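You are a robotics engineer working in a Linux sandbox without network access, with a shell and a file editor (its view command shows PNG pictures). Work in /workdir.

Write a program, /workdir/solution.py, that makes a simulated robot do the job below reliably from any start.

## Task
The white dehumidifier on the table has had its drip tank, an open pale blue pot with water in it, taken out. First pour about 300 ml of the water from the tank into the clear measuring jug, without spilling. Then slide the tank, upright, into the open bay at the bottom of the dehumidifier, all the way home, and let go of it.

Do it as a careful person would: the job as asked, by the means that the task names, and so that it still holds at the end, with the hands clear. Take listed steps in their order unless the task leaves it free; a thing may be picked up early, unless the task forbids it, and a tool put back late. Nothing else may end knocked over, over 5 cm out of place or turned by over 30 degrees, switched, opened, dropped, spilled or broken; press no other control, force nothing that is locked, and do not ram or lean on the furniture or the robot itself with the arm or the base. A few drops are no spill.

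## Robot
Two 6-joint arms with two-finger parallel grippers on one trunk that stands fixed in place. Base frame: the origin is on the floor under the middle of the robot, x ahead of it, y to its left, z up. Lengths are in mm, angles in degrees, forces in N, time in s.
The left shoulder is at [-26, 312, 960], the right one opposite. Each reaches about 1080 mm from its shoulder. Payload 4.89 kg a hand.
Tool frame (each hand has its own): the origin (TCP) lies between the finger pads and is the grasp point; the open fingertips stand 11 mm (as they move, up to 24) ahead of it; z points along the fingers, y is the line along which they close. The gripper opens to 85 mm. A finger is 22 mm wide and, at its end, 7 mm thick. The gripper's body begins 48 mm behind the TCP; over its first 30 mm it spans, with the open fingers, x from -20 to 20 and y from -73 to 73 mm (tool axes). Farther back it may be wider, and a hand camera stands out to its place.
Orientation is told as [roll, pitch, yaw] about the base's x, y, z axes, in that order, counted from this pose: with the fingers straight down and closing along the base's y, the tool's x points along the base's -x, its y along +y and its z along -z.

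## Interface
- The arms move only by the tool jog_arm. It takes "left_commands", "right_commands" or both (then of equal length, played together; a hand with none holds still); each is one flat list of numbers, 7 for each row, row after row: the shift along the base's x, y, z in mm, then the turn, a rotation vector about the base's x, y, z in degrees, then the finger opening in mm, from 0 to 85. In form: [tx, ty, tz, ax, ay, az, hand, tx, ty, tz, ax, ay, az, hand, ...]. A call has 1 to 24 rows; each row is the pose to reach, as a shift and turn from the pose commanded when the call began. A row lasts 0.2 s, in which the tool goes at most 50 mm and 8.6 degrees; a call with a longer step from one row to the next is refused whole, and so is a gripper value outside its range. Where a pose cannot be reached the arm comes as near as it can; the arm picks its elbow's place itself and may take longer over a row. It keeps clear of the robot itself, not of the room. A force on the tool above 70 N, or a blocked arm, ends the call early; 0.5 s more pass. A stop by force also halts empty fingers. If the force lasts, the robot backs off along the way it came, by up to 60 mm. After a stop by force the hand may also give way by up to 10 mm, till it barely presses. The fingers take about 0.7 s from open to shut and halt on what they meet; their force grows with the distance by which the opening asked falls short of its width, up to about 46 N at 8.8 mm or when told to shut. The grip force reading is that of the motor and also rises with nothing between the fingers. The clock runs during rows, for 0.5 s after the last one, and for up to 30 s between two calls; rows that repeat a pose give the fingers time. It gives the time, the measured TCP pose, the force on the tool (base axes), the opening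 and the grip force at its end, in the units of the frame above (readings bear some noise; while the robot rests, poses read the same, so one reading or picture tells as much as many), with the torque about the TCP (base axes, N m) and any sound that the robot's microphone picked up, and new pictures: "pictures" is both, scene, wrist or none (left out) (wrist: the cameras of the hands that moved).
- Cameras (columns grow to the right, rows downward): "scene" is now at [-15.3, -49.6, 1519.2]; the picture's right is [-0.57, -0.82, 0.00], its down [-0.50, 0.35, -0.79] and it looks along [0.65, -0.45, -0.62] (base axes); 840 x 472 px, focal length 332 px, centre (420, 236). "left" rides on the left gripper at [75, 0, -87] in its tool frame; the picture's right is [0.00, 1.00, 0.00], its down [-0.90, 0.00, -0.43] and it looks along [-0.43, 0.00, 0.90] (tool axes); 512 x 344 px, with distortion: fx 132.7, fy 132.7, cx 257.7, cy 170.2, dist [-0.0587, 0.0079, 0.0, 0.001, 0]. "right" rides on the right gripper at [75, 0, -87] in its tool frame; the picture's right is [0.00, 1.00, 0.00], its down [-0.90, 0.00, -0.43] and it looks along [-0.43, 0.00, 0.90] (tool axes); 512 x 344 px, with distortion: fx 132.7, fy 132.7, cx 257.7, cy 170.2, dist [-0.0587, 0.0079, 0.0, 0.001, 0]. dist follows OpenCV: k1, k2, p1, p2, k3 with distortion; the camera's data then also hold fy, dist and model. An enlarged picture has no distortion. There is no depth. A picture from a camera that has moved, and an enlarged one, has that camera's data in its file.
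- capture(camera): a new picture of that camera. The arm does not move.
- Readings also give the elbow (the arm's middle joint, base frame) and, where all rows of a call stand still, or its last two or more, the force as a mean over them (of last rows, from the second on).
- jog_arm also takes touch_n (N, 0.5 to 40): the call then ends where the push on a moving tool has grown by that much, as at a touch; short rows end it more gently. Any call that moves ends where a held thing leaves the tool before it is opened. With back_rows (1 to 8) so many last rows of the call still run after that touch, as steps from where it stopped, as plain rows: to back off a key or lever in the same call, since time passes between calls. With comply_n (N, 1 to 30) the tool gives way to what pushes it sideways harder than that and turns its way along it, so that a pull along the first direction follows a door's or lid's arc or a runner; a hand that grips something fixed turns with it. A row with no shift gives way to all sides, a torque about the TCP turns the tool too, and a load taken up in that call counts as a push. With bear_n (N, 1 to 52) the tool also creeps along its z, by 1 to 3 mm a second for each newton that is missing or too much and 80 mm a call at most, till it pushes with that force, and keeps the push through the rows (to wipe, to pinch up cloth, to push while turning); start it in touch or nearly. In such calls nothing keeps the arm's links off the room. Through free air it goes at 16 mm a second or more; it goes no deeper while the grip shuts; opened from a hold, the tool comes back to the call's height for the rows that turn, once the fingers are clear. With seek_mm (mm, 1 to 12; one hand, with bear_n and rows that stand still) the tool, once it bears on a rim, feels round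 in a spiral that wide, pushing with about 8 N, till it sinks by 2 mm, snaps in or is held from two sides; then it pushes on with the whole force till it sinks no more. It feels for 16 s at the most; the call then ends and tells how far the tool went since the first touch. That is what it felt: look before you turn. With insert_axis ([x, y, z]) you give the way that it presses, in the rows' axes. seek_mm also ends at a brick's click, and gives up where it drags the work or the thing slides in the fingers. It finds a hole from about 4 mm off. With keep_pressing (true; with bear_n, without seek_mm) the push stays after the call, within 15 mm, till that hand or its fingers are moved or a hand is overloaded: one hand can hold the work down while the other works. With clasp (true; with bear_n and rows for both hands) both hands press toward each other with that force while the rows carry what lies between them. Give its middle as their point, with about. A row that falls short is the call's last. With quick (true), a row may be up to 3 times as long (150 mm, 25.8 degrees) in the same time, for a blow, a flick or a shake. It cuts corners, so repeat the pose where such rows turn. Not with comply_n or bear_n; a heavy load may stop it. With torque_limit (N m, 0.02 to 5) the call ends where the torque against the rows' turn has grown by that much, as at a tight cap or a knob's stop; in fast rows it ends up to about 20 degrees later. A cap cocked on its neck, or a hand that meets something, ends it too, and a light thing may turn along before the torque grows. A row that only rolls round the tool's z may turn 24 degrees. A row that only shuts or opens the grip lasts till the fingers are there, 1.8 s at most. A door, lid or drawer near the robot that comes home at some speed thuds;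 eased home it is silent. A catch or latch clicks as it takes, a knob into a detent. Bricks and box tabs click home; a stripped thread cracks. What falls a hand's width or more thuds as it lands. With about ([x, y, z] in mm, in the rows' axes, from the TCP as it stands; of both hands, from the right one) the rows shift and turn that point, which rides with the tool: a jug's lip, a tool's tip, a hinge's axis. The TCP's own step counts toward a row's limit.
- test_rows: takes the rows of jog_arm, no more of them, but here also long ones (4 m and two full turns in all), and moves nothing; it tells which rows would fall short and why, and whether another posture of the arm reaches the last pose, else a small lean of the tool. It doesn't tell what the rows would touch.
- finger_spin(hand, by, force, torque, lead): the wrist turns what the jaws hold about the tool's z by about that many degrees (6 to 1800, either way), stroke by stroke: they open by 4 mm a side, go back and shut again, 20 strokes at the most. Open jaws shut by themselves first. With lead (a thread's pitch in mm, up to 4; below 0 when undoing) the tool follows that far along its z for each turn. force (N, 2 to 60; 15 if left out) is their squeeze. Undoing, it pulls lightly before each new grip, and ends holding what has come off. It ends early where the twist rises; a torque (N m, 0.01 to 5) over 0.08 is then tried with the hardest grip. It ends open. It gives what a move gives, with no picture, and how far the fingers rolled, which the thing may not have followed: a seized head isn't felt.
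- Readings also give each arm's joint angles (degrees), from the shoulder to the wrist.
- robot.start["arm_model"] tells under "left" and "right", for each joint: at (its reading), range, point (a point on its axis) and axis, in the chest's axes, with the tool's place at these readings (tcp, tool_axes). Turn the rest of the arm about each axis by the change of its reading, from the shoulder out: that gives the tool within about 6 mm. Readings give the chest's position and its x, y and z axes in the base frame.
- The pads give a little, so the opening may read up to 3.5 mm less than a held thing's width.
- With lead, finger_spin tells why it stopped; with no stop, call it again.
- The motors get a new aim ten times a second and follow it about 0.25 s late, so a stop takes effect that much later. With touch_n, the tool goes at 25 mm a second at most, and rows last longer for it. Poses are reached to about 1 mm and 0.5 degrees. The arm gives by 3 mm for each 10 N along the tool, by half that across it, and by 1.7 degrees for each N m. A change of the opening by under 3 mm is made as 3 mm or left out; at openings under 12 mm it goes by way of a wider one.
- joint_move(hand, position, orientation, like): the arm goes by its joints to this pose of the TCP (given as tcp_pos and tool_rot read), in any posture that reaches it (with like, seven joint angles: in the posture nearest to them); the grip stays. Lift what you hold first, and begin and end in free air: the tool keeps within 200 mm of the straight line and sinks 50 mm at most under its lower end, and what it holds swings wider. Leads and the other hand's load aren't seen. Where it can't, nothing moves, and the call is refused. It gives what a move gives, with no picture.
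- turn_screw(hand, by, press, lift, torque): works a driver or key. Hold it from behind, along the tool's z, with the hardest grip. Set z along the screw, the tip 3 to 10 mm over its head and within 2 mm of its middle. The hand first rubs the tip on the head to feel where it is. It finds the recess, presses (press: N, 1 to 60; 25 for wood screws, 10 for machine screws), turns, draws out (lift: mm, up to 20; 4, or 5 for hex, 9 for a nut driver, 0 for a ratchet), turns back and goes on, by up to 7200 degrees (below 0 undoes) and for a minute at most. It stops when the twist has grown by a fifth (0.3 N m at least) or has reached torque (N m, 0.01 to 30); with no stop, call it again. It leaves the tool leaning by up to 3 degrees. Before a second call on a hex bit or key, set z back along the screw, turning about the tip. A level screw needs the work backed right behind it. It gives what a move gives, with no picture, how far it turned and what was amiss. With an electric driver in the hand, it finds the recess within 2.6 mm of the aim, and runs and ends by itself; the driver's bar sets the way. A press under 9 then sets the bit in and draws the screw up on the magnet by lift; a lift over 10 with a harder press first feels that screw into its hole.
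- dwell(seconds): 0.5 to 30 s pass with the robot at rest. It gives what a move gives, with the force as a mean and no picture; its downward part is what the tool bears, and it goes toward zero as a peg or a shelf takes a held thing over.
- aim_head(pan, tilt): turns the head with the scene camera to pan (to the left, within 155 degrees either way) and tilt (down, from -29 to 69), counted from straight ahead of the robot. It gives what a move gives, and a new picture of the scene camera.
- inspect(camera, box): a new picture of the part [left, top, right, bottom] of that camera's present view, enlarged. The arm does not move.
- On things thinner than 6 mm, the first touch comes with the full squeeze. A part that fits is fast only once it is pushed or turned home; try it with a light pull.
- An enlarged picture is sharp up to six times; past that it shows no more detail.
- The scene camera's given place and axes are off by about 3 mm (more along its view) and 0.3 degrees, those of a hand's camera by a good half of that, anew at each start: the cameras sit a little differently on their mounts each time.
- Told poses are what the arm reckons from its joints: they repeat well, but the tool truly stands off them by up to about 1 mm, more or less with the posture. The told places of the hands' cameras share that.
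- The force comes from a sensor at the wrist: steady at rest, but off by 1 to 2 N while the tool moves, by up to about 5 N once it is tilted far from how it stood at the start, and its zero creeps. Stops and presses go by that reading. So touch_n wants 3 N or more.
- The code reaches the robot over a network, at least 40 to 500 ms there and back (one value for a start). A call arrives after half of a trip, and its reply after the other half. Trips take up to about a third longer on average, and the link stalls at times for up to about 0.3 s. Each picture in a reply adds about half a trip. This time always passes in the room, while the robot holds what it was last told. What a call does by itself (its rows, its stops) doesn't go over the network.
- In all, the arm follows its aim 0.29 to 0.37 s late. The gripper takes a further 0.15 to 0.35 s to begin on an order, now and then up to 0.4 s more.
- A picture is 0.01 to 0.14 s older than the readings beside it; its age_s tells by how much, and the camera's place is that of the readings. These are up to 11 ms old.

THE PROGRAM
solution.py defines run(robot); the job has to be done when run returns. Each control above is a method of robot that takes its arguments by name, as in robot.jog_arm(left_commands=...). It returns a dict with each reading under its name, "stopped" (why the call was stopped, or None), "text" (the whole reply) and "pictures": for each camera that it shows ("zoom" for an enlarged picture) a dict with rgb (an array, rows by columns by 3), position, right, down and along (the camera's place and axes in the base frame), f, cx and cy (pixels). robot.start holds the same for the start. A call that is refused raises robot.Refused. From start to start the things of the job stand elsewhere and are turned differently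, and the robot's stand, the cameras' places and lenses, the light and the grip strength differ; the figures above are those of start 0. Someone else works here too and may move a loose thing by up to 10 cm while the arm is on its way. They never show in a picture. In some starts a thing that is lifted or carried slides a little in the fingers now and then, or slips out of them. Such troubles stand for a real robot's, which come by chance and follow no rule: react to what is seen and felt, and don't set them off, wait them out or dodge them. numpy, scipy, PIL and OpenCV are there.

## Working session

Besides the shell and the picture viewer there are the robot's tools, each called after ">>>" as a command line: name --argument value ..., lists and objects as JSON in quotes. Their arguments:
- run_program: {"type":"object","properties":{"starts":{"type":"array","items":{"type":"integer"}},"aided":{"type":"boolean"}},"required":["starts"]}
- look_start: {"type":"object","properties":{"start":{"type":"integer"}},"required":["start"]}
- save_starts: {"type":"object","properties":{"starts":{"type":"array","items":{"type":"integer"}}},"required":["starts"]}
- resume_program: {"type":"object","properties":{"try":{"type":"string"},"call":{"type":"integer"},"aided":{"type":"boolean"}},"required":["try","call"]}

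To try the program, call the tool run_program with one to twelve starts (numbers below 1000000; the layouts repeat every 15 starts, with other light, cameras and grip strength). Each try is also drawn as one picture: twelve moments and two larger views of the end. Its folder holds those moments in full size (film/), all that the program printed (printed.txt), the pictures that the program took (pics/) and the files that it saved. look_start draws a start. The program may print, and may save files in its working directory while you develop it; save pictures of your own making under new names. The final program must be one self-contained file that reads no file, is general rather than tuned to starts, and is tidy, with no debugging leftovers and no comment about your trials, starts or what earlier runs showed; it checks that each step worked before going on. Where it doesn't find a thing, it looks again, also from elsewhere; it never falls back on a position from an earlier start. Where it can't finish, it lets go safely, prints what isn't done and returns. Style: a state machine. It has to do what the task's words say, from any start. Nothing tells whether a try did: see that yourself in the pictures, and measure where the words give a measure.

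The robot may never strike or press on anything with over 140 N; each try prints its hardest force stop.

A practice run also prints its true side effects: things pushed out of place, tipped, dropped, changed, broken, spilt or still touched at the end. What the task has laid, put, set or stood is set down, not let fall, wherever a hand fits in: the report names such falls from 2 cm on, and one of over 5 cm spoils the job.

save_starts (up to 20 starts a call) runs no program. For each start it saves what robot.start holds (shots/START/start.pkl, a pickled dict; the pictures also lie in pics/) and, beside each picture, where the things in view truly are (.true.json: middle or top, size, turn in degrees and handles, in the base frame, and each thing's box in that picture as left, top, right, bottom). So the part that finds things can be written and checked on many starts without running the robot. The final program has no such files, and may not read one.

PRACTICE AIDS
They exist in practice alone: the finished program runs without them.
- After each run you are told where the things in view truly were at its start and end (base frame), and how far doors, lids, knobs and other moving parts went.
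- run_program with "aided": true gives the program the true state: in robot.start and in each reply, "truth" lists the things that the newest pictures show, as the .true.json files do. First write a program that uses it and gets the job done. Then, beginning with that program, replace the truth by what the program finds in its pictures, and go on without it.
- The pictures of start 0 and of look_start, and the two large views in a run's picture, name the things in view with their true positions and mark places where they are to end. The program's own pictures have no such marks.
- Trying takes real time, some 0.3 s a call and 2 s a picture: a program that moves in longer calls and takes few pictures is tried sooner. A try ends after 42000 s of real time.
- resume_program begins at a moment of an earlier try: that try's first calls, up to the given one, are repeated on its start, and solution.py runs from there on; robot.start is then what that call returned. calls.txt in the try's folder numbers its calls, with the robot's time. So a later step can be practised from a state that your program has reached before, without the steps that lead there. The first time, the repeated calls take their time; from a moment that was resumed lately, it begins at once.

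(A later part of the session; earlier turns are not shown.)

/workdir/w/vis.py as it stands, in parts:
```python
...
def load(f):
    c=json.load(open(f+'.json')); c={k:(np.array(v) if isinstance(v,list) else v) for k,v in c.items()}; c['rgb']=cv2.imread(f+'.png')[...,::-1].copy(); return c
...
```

```bash
cd /workdir; cat w/e5.py; cat w/vis.py; cat w/sheet.py; cat w/lay.py; python3 w/lay.py
```

```text
def run(robot):
    T=truth(robot.start); B=Bay(T['bay']); 
    h=Hand(robot,'left'); c=np.array(T['tank']['centre']); c[2]=1040
    j=np.array(T['jug']['centre']); j[2]=1025
    g=Hand(robot,'right'); g.look(np.array([380,-150,1130.]),j-[0,0,80]); g.zoom(j-[0,0,70],4)
    p,R,t,n=grasp(c,-30,20,1,27)
    h.joints(j+[0,0,250]-R@[75,0,-87],R); robot.capture(camera='left'); h.zoom(j-[0,0,30],2.5)
    h.joints(c+[0,0,250]-R@[75,0,-87],R); h.zoom(c-[0,0,30],2.5)
    h.open=40; h.line(p+[0,0,70],R); h.dwell(2,'above'); robot.capture(camera='left'); h.line(p,R,mm=20); h.grip(0); h.dwell(1,'shut')
    K0=np.eye(3); G=h.mR.T@(c-h.mp); GR=h.mR.T@K0
    def tool(cen,K): Rt=K@GR.T; return cen-Rt@G,Rt
    h.line(*tool(c+[0,0,70],K0),mm=15); h.dwell(2,'lift')
    az=-120
    h.line(*tool(*pour_pose(j,az,0)),mm=15,deg=4); h.dwell(2,'near'); robot.capture(camera='left')
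    pose=lambda th:tool(*pour_pose(j,az,th))
    h.rows([pose(th) for th in range(2,55,2)]); h.dwell(2,'54'); robot.capture(camera='left'); th=54
    for th2 in range(57,79,3):
        h.rows([pose(x) for x in np.arange(th+1,th2+.1,1)],pictures='both'); th=th2
        for k in range(4): h.dwell(.5,str(th))
        g.zoom(j-[0,0,40],3)
    h.rows([pose(x) for x in np.linspace(th,54,12)]); h.dwell(2,'54'); robot.capture(camera='left')
    h.rows([pose(x) for x in np.linspace(54,0,20)]); h.dwell(2,'0'); robot.capture(camera='left'); h.zoom(j-[0,0,70],2.5)
    g.zoom(j-[0,0,70],4); robot.inspect(camera='scene',box=[500,210,620,310])
    for k in range(25):
        p0,R0=h.p,h.R; r=h.rows([(p0+[0,0,6],R0)]+[(p0,R0)]*8); print('bob',r['time'],r['left_mean force'],h.mp)
import json
def load(f):
    c=json.load(open(f+'.json')); c={k:(np.array(v) if isinstance(v,list) else v) for k,v in c.items()}; c['rgb']=cv2.imread(f+'.png')[...,::-1].copy(); return c
def project(c,P):
    d=np.asarray(P,float)-c['position']; z=d@c['along']; z=np.where(z>1,z,np.nan); x=d@c['right']/z; y=d@c['down']/z
    if 'dist' in c:
        k1,k2,p1,p2,k3=c['dist']; r2=x*x+y*y; k=1+k1*r2+k2*r2*r2+k3*r2**3
        x,y=x*k+2*p1*x*y+p2*(r2+2*x*x),y*k+p1*(r2+2*y*y)+2*p2*x*y
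    return np.stack([c['cx']+c['f']*x,c['cy']+c.get('fy',c['f'])*y],-1)
def rect(c,o,a,b,ra,rb,s=1.,grid=50):
    A=np.arange(ra[0],ra[1],s);Bb=np.arange(rb[1],rb[0],-s)
    P=o+A[None,:,None]*a+Bb[:,None,None]*b; uv=np.nan_to_num(project(c,P),nan=-9).astype(np.float32)-.5
    im=cv2.remap(c['rgb'],uv[...,0],uv[...,1],cv2.INTER_CUBIC)
    if grid:
        for x in range(int(np.ceil(ra[0]/grid)*grid),int(ra[1]),grid):
            im[::4,int((x-ra[0])/s)]=(255,0,0); cv2.putText(im,str(x),(int((x-ra[0])/s),12),0,.35,(255,255,0),1)
        for y in range(int(np.ceil(rb[0]/grid)*grid)+grid*(rb[0]%grid==0),int(rb[1]),grid):
            im[int((rb[1]-y)/s),::4]=(255,0,0); cv2.putText(im,str(y),(0,int((rb[1]-y)/s)),0,.35,(255,255,0),1)
    return im
def save(im,f='w/a.png'): cv2.imwrite(f,np.ascontiguousarray(im[...,::-1]))
import sys,cv2,glob,numpy as np
d=sys.argv[1]; sel=sys.argv[2:]
fs=sorted(glob.glob(d+'/pics/*.png'))
if sel: fs=[f for f in fs if any(int(f.split('/')[-1][:3])==int(k) for k in sel)]
else: fs=[f for f in fs if not f.split('/')[-1].startswith('000')]
ims=[]
for f in fs:
    a=cv2.imread(f); s=min(512/a.shape[1],346/a.shape[0]); a=cv2.resize(a,None,fx=s,fy=s,interpolation=cv2.INTER_AREA); b=np.zeros((346,512,3),np.uint8); b[:a.shape[0],:a.shape[1]]=a[:346,:512]
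    cv2.putText(b,f.split('/')[-1][:-4],(5,18),0,.6,(0,255,255),2); ims.append(b)
while len(ims)%3: ims.append(np.zeros_like(ims[0]))
cv2.imwrite('w/a.png',np.vstack([np.hstack(ims[i:i+3]) for i in range(0,len(ims),3)]))
import json,glob,numpy as np,pickle
for i in sorted(int(p.split('/')[1]) for p in glob.glob('shots/*')):
    T={}
    for c in ('scene','left','right'):
        for t in json.load(open(f'shots/{i}/pics/000_{c}.true.json'))['things']: T[t['name']]=t
    s=pickle.load(open(f'shots/{i}/start.pkl','rb'))
    if 'dehumidifier bay' not in T: print(i,T.keys(),T['dehumidifier tank']['centre'],T['measuring jug']['centre'],'head pan, tilt' in s); continue
    b=T['dehumidifier bay']; a=np.radians(b['yaw']); o=np.array(b['top'][:2])
    v=np.array([np.cos(a),np.sin(a)]); u=np.array([np.sin(a),-np.cos(a)])
    f=lambda p:(round((np.array(p[:2])-o)@u),round((np.array(p[:2])-o)@v))
    print(i,i%15,b['yaw'],'robot',f([0,0]),'tank',f(T['dehumidifier tank']['centre']),'jug',f(T['measuring jug']['centre']),T['measuring jug']['yaw']-b['yaw'],T['dehumidifier tank']['size'],T['measuring jug']['size'],'head' if 'head pan, tilt' in s else s['pictures']['scene']['position'])
0 0 -45.0 robot (665, -849) tank (199, 66) jug (643, -179) 134.0 [150.0, 146.0, 160.0] [173.0, 120.0, 145.0] head
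1 1 -45.0 robot (615, -899) tank (338, -102) jug (778, -165) 176.0 [150.0, 146.0, 160.0] [173.0, 120.0, 145.0] head
2 2 -45.0 robot (665, -849) tank (287, 38) jug (624, -134) 14.0 [150.0, 146.0, 160.0] [173.0, 120.0, 145.0] head
3 3 -45.0 robot (565, -950) tank (353, 95) jug (468, -208) -96.0 [150.0, 146.0, 160.0] [173.0, 120.0, 145.0] head
4 4 -45.0 robot (465, -850) tank (252, 69) jug (741, -206) -71.0 [150.0, 146.0, 160.0] [173.0, 120.0, 145.0] head
5 5 -45.0 robot (665, -849) tank (226, -64) jug (607, -169) 171.0 [150.0, 146.0, 160.0] [173.0, 120.0, 145.0] head
6 6 -45.0 robot (465, -850) tank (240, -92) jug (728, -168) 177.0 [150.0, 146.0, 160.0] [173.0, 120.0, 145.0] head
7 7 -45.0 robot (665, -849) tank (262, 105) jug (693, -194) 211.0 [150.0, 146.0, 160.0] [173.0, 120.0, 145.0] head
8 8 -45.0 robot (615, -850) tank (261, -54) jug (586, -207) -114.0 [150.0, 146.0, 160.0] [173.0, 120.0, 145.0] head
9 dict_keys(['dehumidifier tank', 'measuring jug']) [278.0, 1098.0, 960.0] [200.0, 742.0, 952.0] True
10 10 -45.0 robot (566, -850) tank (293, 71) jug (732, -152) 158.0 [150.0, 146.0, 160.0] [173.0, 120.0, 145.0] head
11 11 0.0 robot (865, -850) tank (355, 34) jug (695, -129) 111.0 [150.0, 146.0, 160.0] [173.0, 120.0, 145.0] head
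12 12 -45.0 robot (665, -849) tank (234, 97) jug (687, -194) -56.0 [150.0, 146.0, 160.0] [173.0, 120.0, 145.0] [-612.6 3646.4 2003.7]
13 13 -90.0 robot (615, -850) tank (232, 113) jug (390, -146) 13.0 [150.0, 146.0, 160.0] [173.0, 120.0, 145.0] head
14 14 -45.0 robot (465, -850) tank (205, 57) jug (553, -214) -96.0 [150.0, 146.0, 160.0] [173.0, 120.0, 145.0] [-602.3 3463.6 2118.5]
15 0 -45.0 robot (665, -850) tank (198, 65) jug (642, -180) 134.0 [150.0, 146.0, 160.0] [173.0, 120.0, 145.0] head
16 1 -45.0 robot (615, -899) tank (338, -102) jug (778, -165) 176.0 [150.0, 146.0, 160.0] [173.0, 120.0, 145.0] head
17 2 -45.0 robot (665, -849) tank (287, 38) jug (624, -134) 14.0 [150.0, 146.0, 160.0] [173.0, 120.0, 145.0] head
18 3 -45.0 robot (565, -950) tank (353, 95) jug (468, -208) -96.0 [150.0, 146.0, 160.0] [173.0, 120.0, 145.0] head
19 4 -45.0 robot (465, -850) tank (252, 69) jug (741, -206) -71.0 [150.0, 146.0, 160.0] [173.0, 120.0, 145.0] head
20 5 -45.0 robot (665, -849) tank (226, -64) jug (607, -169) 171.0 [150.0, 146.0, 160.0] [173.0, 120.0, 145.0] head
21 6 -45.0 robot (465, -850) tank (240, -92) jug (728, -168) 177.0 [150.0, 146.0, 160.0] [173.0, 120.0, 145.0] head
22 7 -45.0 robot (665, -850) tank (262, 105) jug (694, -194) 211.0 [150.0, 146.0, 160.0] [173.0, 120.0, 145.0] [-893.6 3583.1 2171.5]
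23 8 -45.0 robot (615, -850) tank (262, -54) jug (586, -207) -114.0 [150.0, 146.0, 160.0] [173.0, 120.0, 145.0] head
24 dict_keys(['dehumidifier tank', 'measuring jug']) [278.0, 1098.0, 960.0] [200.0, 742.0, 952.0] True
25 10 -45.0 robot (566, -850) tank (293, 71) jug (732, -152) 158.0 [150.0, 146.0, 160.0] [173.0, 120.0, 145.0] head
26 11 0.0 robot (865, -850) tank (355, 34) jug (695, -129) 111.0 [150.0, 146.0, 160.0] [173.0, 120.0, 145.0] head
27 12 -45.0 robot (665, -849) tank (234, 97) jug (687, -194) -56.0 [150.0, 146.0, 160.0] [173.0, 120.0, 145.0] head
28 13 -90.0 robot (615, -850) tank (232, 113) jug (390, -146) 13.0 [150.0, 146.0, 160.0] [173.0, 120.0, 145.0] head
29 14 -45.0 robot (465, -850) tank (205, 57) jug (553, -214) -96.0 [150.0, 146.0, 160.0] [173.0, 120.0, 145.0] head
39 dict_keys(['dehumidifier tank', 'measuring jug', 'driver charger']) [278.0, 1098.0, 960.0] [200.0, 742.0, 952.0] False
42 12 -45.0 robot (665, -850) tank (233, 96) jug (687, -194) -56.0 [150.0, 146.0, 160.0] [173.0, 120.0, 145.0] [-844.9 3651.5 1975.1]
43 13 -90.0 robot (615, -850) tank (232, 113) jug (390, -146) 13.0 [150.0, 146.0, 160.0] [173.0, 120.0, 145.0] head
44 14 -45.0 robot (465, -850) tank (205, 57) jug (553, -214) -96.0 [150.0, 146.0, 160.0] [173.0, 120.0, 145.0] head
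54 dict_keys(['dehumidifier tank', 'measuring jug', 'driver charger']) [278.0, 1098.0, 960.0] [200.0, 742.0, 952.0] False
```

View /workdir/start0/pics/000_scene.png

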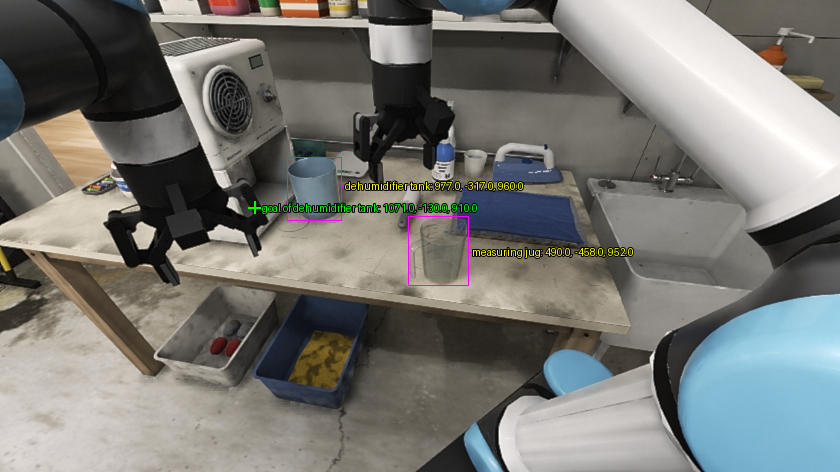

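```bash
cd /workdir; ls runs; ls runs/* | head -40; ls pics | head; ls keep/013; cat shots/0/pics/000_scene.true.json; python3 - <<'E'
import pickle
for i in (0,9,11,12,13):
    s=pickle.load(open(f'shots/{i}/start.pkl','rb'))
    print(i,{k:v for k,v in s.items() if k not in('pictures','text','arm_model')})
print(s['text'])
E
```

```text
004_start11
005_start11
006_start11
007_start11
008_start11
009_start11
010_start11
011_start11
012_start11
013_start11
014_start0
014_start1
014_start11
runs/004_start11:
calls.txt
film.png
printed.txt
solution.py

runs/005_start11:
film.png
printed.txt
solution.py

runs/006_start11:
calls.txt
film.png
printed.txt
solution.py

runs/007_start11:
calls.txt
film.png
printed.txt
solution.py

runs/008_start11:
calls.txt
film.png
printed.txt
solution.py

runs/009_start11:
calls.txt
film.png
printed.txt
solution.py

runs/010_start11:
calls.txt
film.png
printed.txt
solution.py
000_left.json
000_left.png
000_right.json
000_right.png
000_scene.json
000_scene.png
002_zoom.json
002_zoom.png
005_left.json
005_left.png
006_zoom.json
006_zoom.png
008_zoom.json
008_zoom.png
012_left.json
012_left.png
025_left.json
025_left.png
030_left.json
030_left.png
031_left.json
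031_left.png
031_scene.json
031_scene.png
037_zoom.json
037_zoom.png
038_left.json
038_left.png
038_scene.json
038_scene.png
044_zoom.json
044_zoom.png
045_left.json
045_left.png
045_scene.json
045_scene.png
051_zoom.json
051_zoom.png
052_left.json
052_left.png
052_scene.json
052_scene.png
058_zoom.json
058_zoom.png
059_left.json
059_left.png
059_scene.json
059_scene.png
065_zoom.json
065_zoom.png
066_left.json
066_left.png
066_scene.json
066_scene.png
072_zoom.json
072_zoom.png
073_left.json
073_left.png
073_scene.json
073_scene.png
079_zoom.json
079_zoom.png
080_left.json
080_left.png
080_scene.json
080_scene.png
086_zoom.json
086_zoom.png
090_left.json
090_left.png
094_left.json
094_left.png
095_zoom.json
095_zoom.png
096_zoom.json
096_zoom.png
097_zoom.json
097_zoom.png
{"time_s": 0.0, "things": [{"name": "dehumidifier tank", "centre": [977.0, -317.0, 960.0], "size": [150.0, 146.0, 160.0], "yaw": -38.0, "tilt": 0, "foot_top_z": [880.0, 1040.0], "box": [287, 157, 341, 220]}, {"name": "measuring jug", "centre": [490.0, -458.0, 952.0], "size": [173.0, 120.0, 145.0], "yaw": 89.0, "tilt": 0, "foot_top_z": [880.0, 1025.0], "handles": [[491.0, -377.0, 960.0]], "box": [408, 216, 468, 285]}, {"name": "dehumidifier bay", "top": [1071.0, -130.0, 910.0], "size": [300.0, 170.0], "yaw": -45.0}]}0 {'stopped': None, 'time': 0.0, 'left_tcp_pos': [387.8, -11.2, 1235.8], 'left_tool_rot': [0.0, -0.1, 0.1], 'left_force': [0.0, 0.0, 0.0], 'left_ft_torque': [0.0, 0.0, 0.0], 'left_opening': 85.2, 'left_grip_force': 0.1, 'left_joint angles': [38.5, 6.0, 0.0, 70.0, 76.0, 90.1, 38.5], 'left_elbow': [90.1, 387.0, 1383.0], 'right_tcp_pos': [375.3, -291.0, 1289.9], 'right_tool_rot': [-0.1, -0.1, 0.1], 'right_force': [0.0, 0.0, 0.0], 'right_ft_torque': [0.0, 0.0, 0.0], 'right_opening': 85.2, 'right_grip_force':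 0.0, 'right_joint angles': [-0.9, -19.3, 0.0, 83.5, 64.3, 90.1, -1.0], 'right_elbow': [-80.1, -410.9, 1361.2], 'chest position': [-0.1, 0.0, 959.9], 'chest axes': [[1.0, 0.0004, 0.0], [-0.0004, 1.0, 0.0], [0.0, 0.0, 1.0]], 'head pan, tilt': [-35.0, 38.0]}
9 {'stopped': None, 'time': 0.0, 'left_tcp_pos': [373.1, 418.7, 1262.1], 'left_tool_rot': [0.0, 0.0, 0.0], 'left_force': [0.0, 0.0, 0.0], 'left_ft_torque': [0.0, 0.0, 0.0], 'left_opening': 85.1, 'left_grip_force': 0.0, 'left_joint angles': [-25.1, -24.5, 0.0, 90.8, 66.3, 90.0, -25.1], 'left_elbow': [-97.1, 339.1, 1347.0], 'right_tcp_pos': [388.3, 4.5, 1292.8], 'right_tool_rot': [0.0, 0.0, 0.0], 'right_force': [0.0, 0.0, 0.0], 'right_ft_torque': [0.0, 0.0, 0.0], 'right_opening': 85.1, 'right_grip_force': 0.0, 'right_joint angles': [37.8, 8.0, 0.0, 58.9, 66.9, 90.0, 37.9], 'right_elbow': [101.9, -378.1, 1380.9], 'chest position': [-0.1, -0.1, 959.9], 'chest axes': [[1.0, 0.0, 0.0], [0.0, 1.0, 0.0], [0.0, 0.0, 1.0]], 'head pan, tilt': [72.6, 38.5]}
11 {'stopped': None, 'time': 0.0, 'left_tcp_pos': [368.0, 422.8, 1303.6], 'left_tool_rot': [0.0, 0.0, 0.0], 'left_force': [0.0, 0.0, 0.0], 'left_ft_torque': [0.0, 0.0, 0.0], 'left_opening': 85.1, 'left_grip_force': 0.1, 'left_joint angles': [-26.4, -22.6, 0.0, 83.1, 60.4, 90.0, -26.4], 'left_elbow': [-82.9, 340.9, 1352.0], 'right_tcp_pos': [386.7, 34.0, 1235.7], 'right_tool_rot': [0.0, 0.0, -0.1], 'right_force': [0.0, 0.0, 0.0], 'right_ft_torque': [0.0, 0.0, 0.0], 'right_opening': 85.1, 'right_grip_force': 0.1, 'right_joint angles': [40.4, 8.6, 0.0, 67.0, 75.6, 90.0, 40.4], 'right_elbow': [103.9, -374.0, 1380.0], 'chest position': [0.0, 0.0, 960.0], 'chest axes': [[1.0, 0.0, 0.0], [0.0, 1.0, 0.0], [0.0, 0.0, 1.0]], 'head pan, tilt': [35.6, 36.1]}
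12 {'stopped': None, 'time': 0.0, 'left_tcp_pos': [388.2, -12.2, 1285.4], 'left_tool_rot': [0.0, 0.0, 0.1], 'left_force': [0.0, 0.0, 0.0], 'left_ft_torque': [0.0, 0.0, 0.0], 'left_opening': 85.1, 'left_grip_force': 0.0, 'left_joint angles': [38.5, 8.4, 0.0, 59.5, 68.0, 90.0, 38.6], 'left_elbow': [104.0, 376.0, 1380.0], 'right_tcp_pos': [314.7, -354.6, 1335.4], 'right_tool_rot': [0.0, -0.2, 0.1], 'right_force': [0.0, 0.0, 0.0], 'right_ft_torque': [0.0, 0.0, 0.0], 'right_opening': 85.1, 'right_grip_force': 0.1, 'right_joint angles': [-16.3, -26.2, 0.0, 79.2, 53.2, 90.0, -16.3], 'right_elbow': [-118.0, -361.1, 1341.0], 'chest position': [0.1, 0.0, 960.0], 'chest axes': [[1.0, 0.0004, 0.0], [-0.0004, 1.0, 0.0], [0.0, 0.0, 1.0]]}
13 {'stopped': None, 'time': 0.0, 'left_tcp_pos': [387.5, -20.9, 1280.6], 'left_tool_rot': [0.0, 0.0, 0.0], 'left_force': [0.0, 0.0, 0.0], 'left_ft_torque': [0.0, 0.0, 0.0], 'left_opening': 85.1, 'left_grip_force': 0.1, 'left_joint angles': [39.2, 9.1, 0.0, 59.4, 68.6, 90.0, 39.2], 'left_elbow': [108.1, 371.9, 1380.1], 'right_tcp_pos': [348.7, -438.6, 1316.4], 'right_tool_rot': [-0.2, -0.1, 0.0], 'right_force': [0.0, 0.0, 0.0], 'right_ft_torque': [0.0, 0.0, 0.0], 'right_opening': 85.1, 'right_grip_force': 0.0, 'right_joint angles': [-31.1, -24.3, 0.0, 81.8, 57.7, 90.1, -31.1], 'right_elbow': [-86.1, -323.8, 1347.3], 'chest position': [-0.1, -0.3, 960.0], 'chest axes': [[1.0, -0.0002, 0.0], [0.0002, 1.0, 0.0], [0.0, 0.0, 1.0]], 'head pan, tilt': [-52.8, 33.6]}
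time: 0.0
left_tcp_pos: [387.5, -20.9, 1280.6]
left_tool_rot: [0.0, 0.0, 0.0]
left_force: [0.0, 0.0, 0.0]
left_ft_torque: [0.0, 0.0, 0.0]
left_opening: 85.1
left_grip_force: 0.1
left_joint angles: [39.2, 9.1, 0.0, 59.4, 68.6, 90.0, 39.2]
left_elbow: [108.1, 371.9, 1380.1]
right_tcp_pos: [348.7, -438.6, 1316.4]
right_tool_rot: [-0.2, -0.1, 0.0]
right_force: [0.0, 0.0, 0.0]
right_ft_torque: [0.0, 0.0, 0.0]
right_opening: 85.1
right_grip_force: 0.0
right_joint angles: [-31.1, -24.3, 0.0, 81.8, 57.7, 90.1, -31.1]
right_elbow: [-86.1, -323.8, 1347.3]
chest position: [-0.1, -0.3, 960.0]
chest axes: [[1.0, -0.0002, 0.0], [0.0002, 1.0, 0.0], [0.0, 0.0, 1.0]]
head pan, tilt: [-52.8, 33.6]
```

```bash
cd /workdir; mkdir -p /tmp/k/pics; cp keep/013/* /tmp/k/pics/; python3 w/sheet.py /tmp/k 2 5 6 8 12 25 30 59 73 94 95 96; cat runs/013_start11/printed.txt | head -80
```

```text
joints [  2.44 -13.49 134.75 171.86  48.54  20.31] [  2.5 -13.5 134.8 172.3  48.9  20.5] [ 0.37 -0.57  0.26]
joints [  6.3   11.17  81.22 112.29  85.56 156.37] [  6.3  11.2  81.2 112.2  85.6 156.3] [ 0.12 -0.15 -0.26]
joints [-22.07  33.14  47.02  95.78  76.73 129.05] [-22.2  33.3  46.6  95.2  76.6 128.7] [-0.88  0.95  0.84]
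above t 18.4 p [ 849.2  448.4 1083. ] [ -4.5  19.9 148.4] F [ 0.4  0.3 -0.2] M [0.33, 0.2, -0.38] T [-0.05  0.06 -0.02] o 39.9 0.1 [884.0, 510.0, 960.0] 0 {}
shut t 24.6 p [ 848.2  447.5 1012.7] [ -3.2  20.1 149.3] F [-0.9 -0.7  0.6] M [-0.86, -0.59, 0.41] T [-0.52  0.48 -0.02] o 6.5 48.2 [885.0, 508.0, 961.0] 1 {}
lift t 29.8 p [ 848.   448.2 1082.5] [ -4.3  20.2 148.9] F [ 0.5  0.2 -6.7] M [0.38, 0.3, -6.62] T [-0.41  0.28 -0.04] o 6.5 48.1 [886.0, 510.0, 1032.0] 2 {}
near t 40.9 p [ 770.5  380.1 1060.2] [-3.  20.  29.3] F [ 1.3  0.7 -5.4] M [1.19, 0.9, -5.33] T [0.38 0.35 0.02] o 6.1 48.6 [804.0, 317.0, 1009.0] 1 {}
54 t 52.2 p [ 724.1  300.3 1136.8] [ 24.1 -26.7  27.4] F [-1.1 -1.3 -7.3] M [-1.34, -1.06, -7.52] T [ 0.12  0.28 -0.09] o 6.1 48.5 [786.0, 286.0, 1076.0] 53 {}
57 t 56.4 p [ 721.1  295.  1138.7] [ 26.3 -29.5  26.9] F [-0.8 -0.5 -7.8] M [-1.16, -0.69, -7.85] T [ 0.04  0.3  -0.1 ] o 6.1 48.3 [785.0, 284.0, 1079.0] 56 {}
57 t 57.7 p [ 721.1  295.  1138.8] [ 26.3 -29.5  26.9] F [-1.3 -0.2 -8.3] M [-1.13, -0.63, -7.85] T [ 0.05  0.24 -0.15] o 6.1 48.5 [785.0, 284.0, 1079.0] 56 {}
57 t 59.1 p [ 721.1  295.  1138.7] [ 26.3 -29.5  26.9] F [-1.  -0.5 -7.9] M [-1.13, -0.62, -7.87] T [ 0.05  0.28 -0.11] o 6.1 48.4 [785.0, 284.0, 1079.0] 56 {}
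57 t 60.5 p [ 721.1  295.  1138.8] [ 26.3 -29.5  26.9] F [-1.1 -0.7 -7.8] M [-1.12, -0.62, -7.88] T [ 0.05  0.26 -0.13] o 6.1 48.5 [785.0, 284.0, 1079.0] 56 {}
60 t 64.5 p [ 718.3  289.7 1142.2] [ 28.2 -32.   25.4] F [-1.2 -1.  -7.8] M [-1.15, -0.86, -7.87] T [ 0.07  0.28 -0.11] o 6.1 48.6 [783.0, 281.0, 1084.0] 59 {}
60 t 65.8 p [ 718.3  289.7 1142.3] [ 28.2 -32.   25.4] F [-0.9 -0.8 -7.6] M [-1.17, -0.89, -7.89] T [ 0.03  0.31 -0.11] o 6.1 48.1 [783.0, 281.0, 1084.0] 59 {}
60 t 67.2 p [ 718.3  289.7 1142.2] [ 28.2 -32.   25.4] F [-1.2 -0.8 -8. ] M [-1.14, -0.92, -7.86] T [ 0.07  0.27 -0.14] o 6.1 48.6 [783.0, 281.0, 1083.0] 59 {}
60 t 68.6 p [ 718.3  289.7 1142.2] [ 28.2 -32.   25.4] F [-1.3 -0.9 -7.9] M [-1.17, -0.87, -7.85] T [ 0.06  0.26 -0.14] o 6.1 48.0 [783.0, 281.0, 1083.0] 59 {}
63 t 72.5 p [ 714.3  284.8 1143.8] [ 30.6 -34.2  24.4] F [-1.  -1.2 -7.8] M [-0.89, -1.06, -7.57] T [ 0.06  0.31 -0.1 ] o 6.1 48.7 [781.0, 280.0, 1086.0] 62 {}
63 t 73.9 p [ 714.4  284.8 1143.8] [ 30.6 -34.2  24.4] F [-0.8 -1.1 -7.7] M [-0.88, -1.05, -7.56] T [ 0.05  0.33 -0.08] o 6.1 48.6 [781.0, 279.0, 1086.0] 62 {}
63 t 75.3 p [ 714.4  284.8 1143.8] [ 30.6 -34.2  24.4] F [-0.7 -1.2 -7.6] M [-0.88, -1.01, -7.58] T [ 0.05  0.33 -0.08] o 6.5 48.2 [781.0, 279.0, 1086.0] 62 {}
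63 t 76.7 p [ 714.4  284.8 1143.8] [ 30.6 -34.2  24.4] F [-0.8 -1.3 -7.9] M [-0.85, -1.05, -7.58] T [ 0.08  0.31 -0.09] o 6.5 48.4 [781.0, 279.0, 1086.0] 62 {}
66 t 80.8 p [ 712.5  279.5 1146. ] [ 32.2 -36.7  23.4] F [-1.3 -1.2 -8.1] M [-1.57, -1.44, -8.15] T [ 0.07  0.26 -0.15] o 6.5 48.4 [780.0, 276.0, 1090.0] 65 {}
66 t 82.3 p [ 712.5  279.5 1146. ] [ 32.2 -36.7  23.4] F [-1.7 -1.6 -8.3] M [-1.54, -1.44, -8.13] T [ 0.14  0.22 -0.17] o 6.5 48.4 [780.0, 276.0, 1090.0] 65 {}
66 t 83.8 p [ 712.5  279.5 1146. ] [ 32.2 -36.7  23.4] F [-1.4 -1.7 -8.2] M [-1.54, -1.46, -8.15] T [ 0.14  0.25 -0.13] o 6.5 48.8 [780.0, 276.0, 1090.0] 65 {}
66 t 85.2 p [ 712.5  279.5 1146. ] [ 32.2 -36.7  23.4] F [-1.3 -1.5 -8.1] M [-1.5, -1.45, -8.17] T [ 0.11  0.28 -0.13] o 6.5 48.5 [780.0, 276.0, 1090.0] 65 {}
69 t 89.4 p [ 709.4  273.8 1147. ] [ 34.5 -39.2  22. ] F [-1.2 -1.7 -8.2] M [-1.19, -1.57, -8.2] T [ 0.16  0.25 -0.12] o 6.5 48.5 [779.0, 273.0, 1093.0] 68 {}
69 t 90.8 p [ 709.4  273.8 1147.1] [ 34.5 -39.2  22. ] F [-1.  -1.6 -7.9] M [-1.16, -1.61, -8.04] T [ 0.13  0.27 -0.09] o 6.5 48.4 [779.0, 273.0, 1093.0] 68 {}
69 t 92.1 p [ 709.4  273.8 1147.1] [ 34.5 -39.2  22. ] F [-1.3 -1.7 -7.8] M [-1.18, -1.6, -7.98] T [ 0.13  0.24 -0.13] o 6.5 49.0 [779.0, 273.0, 1093.0] 68 {}
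69 t 93.5 p [ 709.4  273.8 1147.1] [ 34.5 -39.2  22. ] F [-1.2 -1.8 -8.1] M [-1.23, -1.59, -7.95] T [ 0.17  0.23 -0.12] o 6.5 48.6 [779.0, 273.0, 1093.0] 68 {}
72 t 97.6 p [ 705.   267.7 1148.5] [ 37.3 -41.6  20.2] F [-1.3 -1.1 -7. ] M [-1.29, -1.2, -6.87] T [ 0.04  0.19 -0.16] o 6.5 48.6 [776.0, 270.0, 1096.0] 71 {}
72 t 99.0 p [ 705.   267.7 1148.5] [ 37.3 -41.6  20.2] F [-1.  -1.  -6.8] M [-1.28, -1.19, -6.76] T [ 0.02  0.21 -0.14] o 6.5 47.9 [776.0, 270.0, 1096.0] 71 {}
72 t 100.3 p [ 704.9  267.7 1148.5] [ 37.3 -41.6  20.2] F [-1.3 -0.9 -6.6] M [-1.28, -1.19, -6.69] T [ 0.    0.19 -0.16] o 6.5 48.5 [776.0, 270.0, 1096.0] 71 {}
72 t 101.7 p [ 704.9  267.7 1148.5] [ 37.3 -41.6  20.2] F [-1.4 -1.  -6.5] M [-1.29, -1.19, -6.65] T [ 0.01  0.18 -0.17] o 6.5 48.9 [776.0, 270.0, 1096.0] 71 {}
75 t 105.5 p [ 702.6  263.1 1148.5] [ 39.7 -43.7  18.5] F [-1.3 -1.8 -6.6] M [-1.29, -1.72, -6.81] T [ 0.14  0.13 -0.14] o 6.5 48.5 [775.0, 267.0, 1098.0] 74 {}
75 t 106.9 p [ 702.6  263.1 1148.5] [ 39.7 -43.7  18.5] F [-1.4 -1.5 -6.5] M [-1.28, -1.73, -6.68] T [ 0.12  0.12 -0.16] o 6.5 48.7 [775.0, 267.0, 1098.0] 74 {}
75 t 108.3 p [ 702.6  263.  1148.5] [ 39.7 -43.7  18.5] F [-1.2 -1.6 -6.3] M [-1.27, -1.68, -6.55] T [ 0.1   0.13 -0.13] o 6.5 48.3 [775.0, 267.0, 1098.0] 74 {}
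75 t 109.7 p [ 702.6  263.  1148.5] [ 39.7 -43.7  18.5] F [-1.3 -1.8 -6.3] M [-1.29, -1.72, -6.5] T [ 0.13  0.11 -0.13] o 6.5 48.4 [775.0, 267.0, 1098.0] 74 {}
78 t 113.6 p [ 699.1  256.5 1149. ] [ 42.7 -46.2  16.4] F [-1.1 -1.9 -5.7] M [-1.11, -1.76, -5.73] T [ 0.1   0.11 -0.13] o 6.5 47.9 [773.0, 263.0, 1101.0] 77 {}
78 t 115.0 p [ 699.1  256.5 1149. ] [ 42.7 -46.3  16.4] F [-0.9 -1.8 -5.3] M [-1.15, -1.76, -5.56] T [ 0.07  0.13 -0.11] o 6.1 48.2 [773.0, 263.0, 1101.0] 77 {}
78 t 116.5 p [ 699.1  256.5 1149. ] [ 42.7 -46.3  16.4] F [-1.1 -2.  -5.5] M [-1.15, -1.76, -5.49] T [ 0.11  0.09 -0.12] o 6.1 48.2 [773.0, 263.0, 1101.0] 77 {}
78 t 117.9 p [ 699.1  256.5 1149. ] [ 42.7 -46.3  16.4] F [-1.2 -1.7 -5.6] M [-1.17, -1.75, -5.47] T [ 0.1   0.08 -0.14] o 6.1 47.9 [773.0, 263.0, 1101.0] 77 {}
54 t 124.8 p [ 723.7  300.8 1137.1] [ 24.4 -26.8  27.3] F [-1.  -0.9 -4.6] M [-1.2, -1.09, -4.75] T [ 0.09  0.07 -0.1 ] o 6.1 48.2 [785.0, 287.0, 1076.0] 53 {}
0 t 133.2 p [ 770.2  380.5 1060.6] [-3.4 19.9 29.2] F [ 0.7  1.  -2.6] M [0.57, 1.09, -2.57] T [0.13 0.17 0.04] o 6.1 48.1 [803.0, 317.0, 1009.0] 1 {}
bob 138.4 [0.77, 0.71, -2.62] [ 770.   380.4 1060.3]
bob 141.2 [1.04, 0.95, -2.5] [ 769.8  380.5 1060.4]
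bob 144.0 [1.15, 0.97, -2.69] [ 769.7  380.5 1060.3]
bob 146.8 [0.78, 0.76, -2.45] [ 769.6  380.5 1060.5]
bob 149.6 [0.8, 0.74, -2.69] [ 770.4  380.4 1060.5]
bob 152.4 [0.86, 1.29, -2.68] [ 770.2  380.4 1060.5]
bob 155.3 [0.65, 1.19, -2.33] [ 770.1  380.4 1060.4]
bob 158.2 [1.07, 0.43, -2.65] [ 770.   380.5 1060.9]
bob 161.0 [0.72, 0.66, -2.62] [ 769.9  380.5 1060.5]
bob 163.8 [0.92, 0.92, -2.61] [ 769.8  380.6 1060.8]
bob 166.6 [0.82, 1.27, -2.49] [ 770.1  379.7 1060.9]
bob 169.4 [1.25, 0.89, -2.39] [ 770.   379.7 1060.4]
bob 172.2 [0.82, 0.45, -2.57] [ 770.6  380.2 1060.4]
bob 175.1 [0.79, 1.06, -2.58] [ 770.5  380.3 1060.4]
bob 177.9 [0.81, 1.3, -2.87] [ 770.4  380.3 1060.5]
bob 180.7 [0.75, 1.47, -2.56] [ 770.2  380.3 1060. ]
bob 183.6 [0.77, 1.06, -2.25] [ 770.1  380.3 1060.4]
bob 186.5 [0.81, 0.66, -2.64] [ 770.   380.4 1060.4]
bob 189.3 [0.48, 0.63, -2.59] [ 769.6  380.3 1060.2]
bob 192.1 [0.83, 0.98, -2.37] [ 769.7  380.3 1060.5]
bob 194.9 [1.02, 0.78, -2.62] [ 769.7  380.3 1060.1]
bob 197.8 [0.66, 0.85, -2.52] [ 770.6  380.6 1060.2]
bob 200.6 [0.56, 0.46, -2.86] [ 770.5  380.7 1060.5]
bob 203.4 [1.02, 1.23, -2.68] [ 770.3  380.7 1060.6]
bob 206.3 [0.84, 0.73, -2.38] [ 770.   380.7 1060.5]
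```

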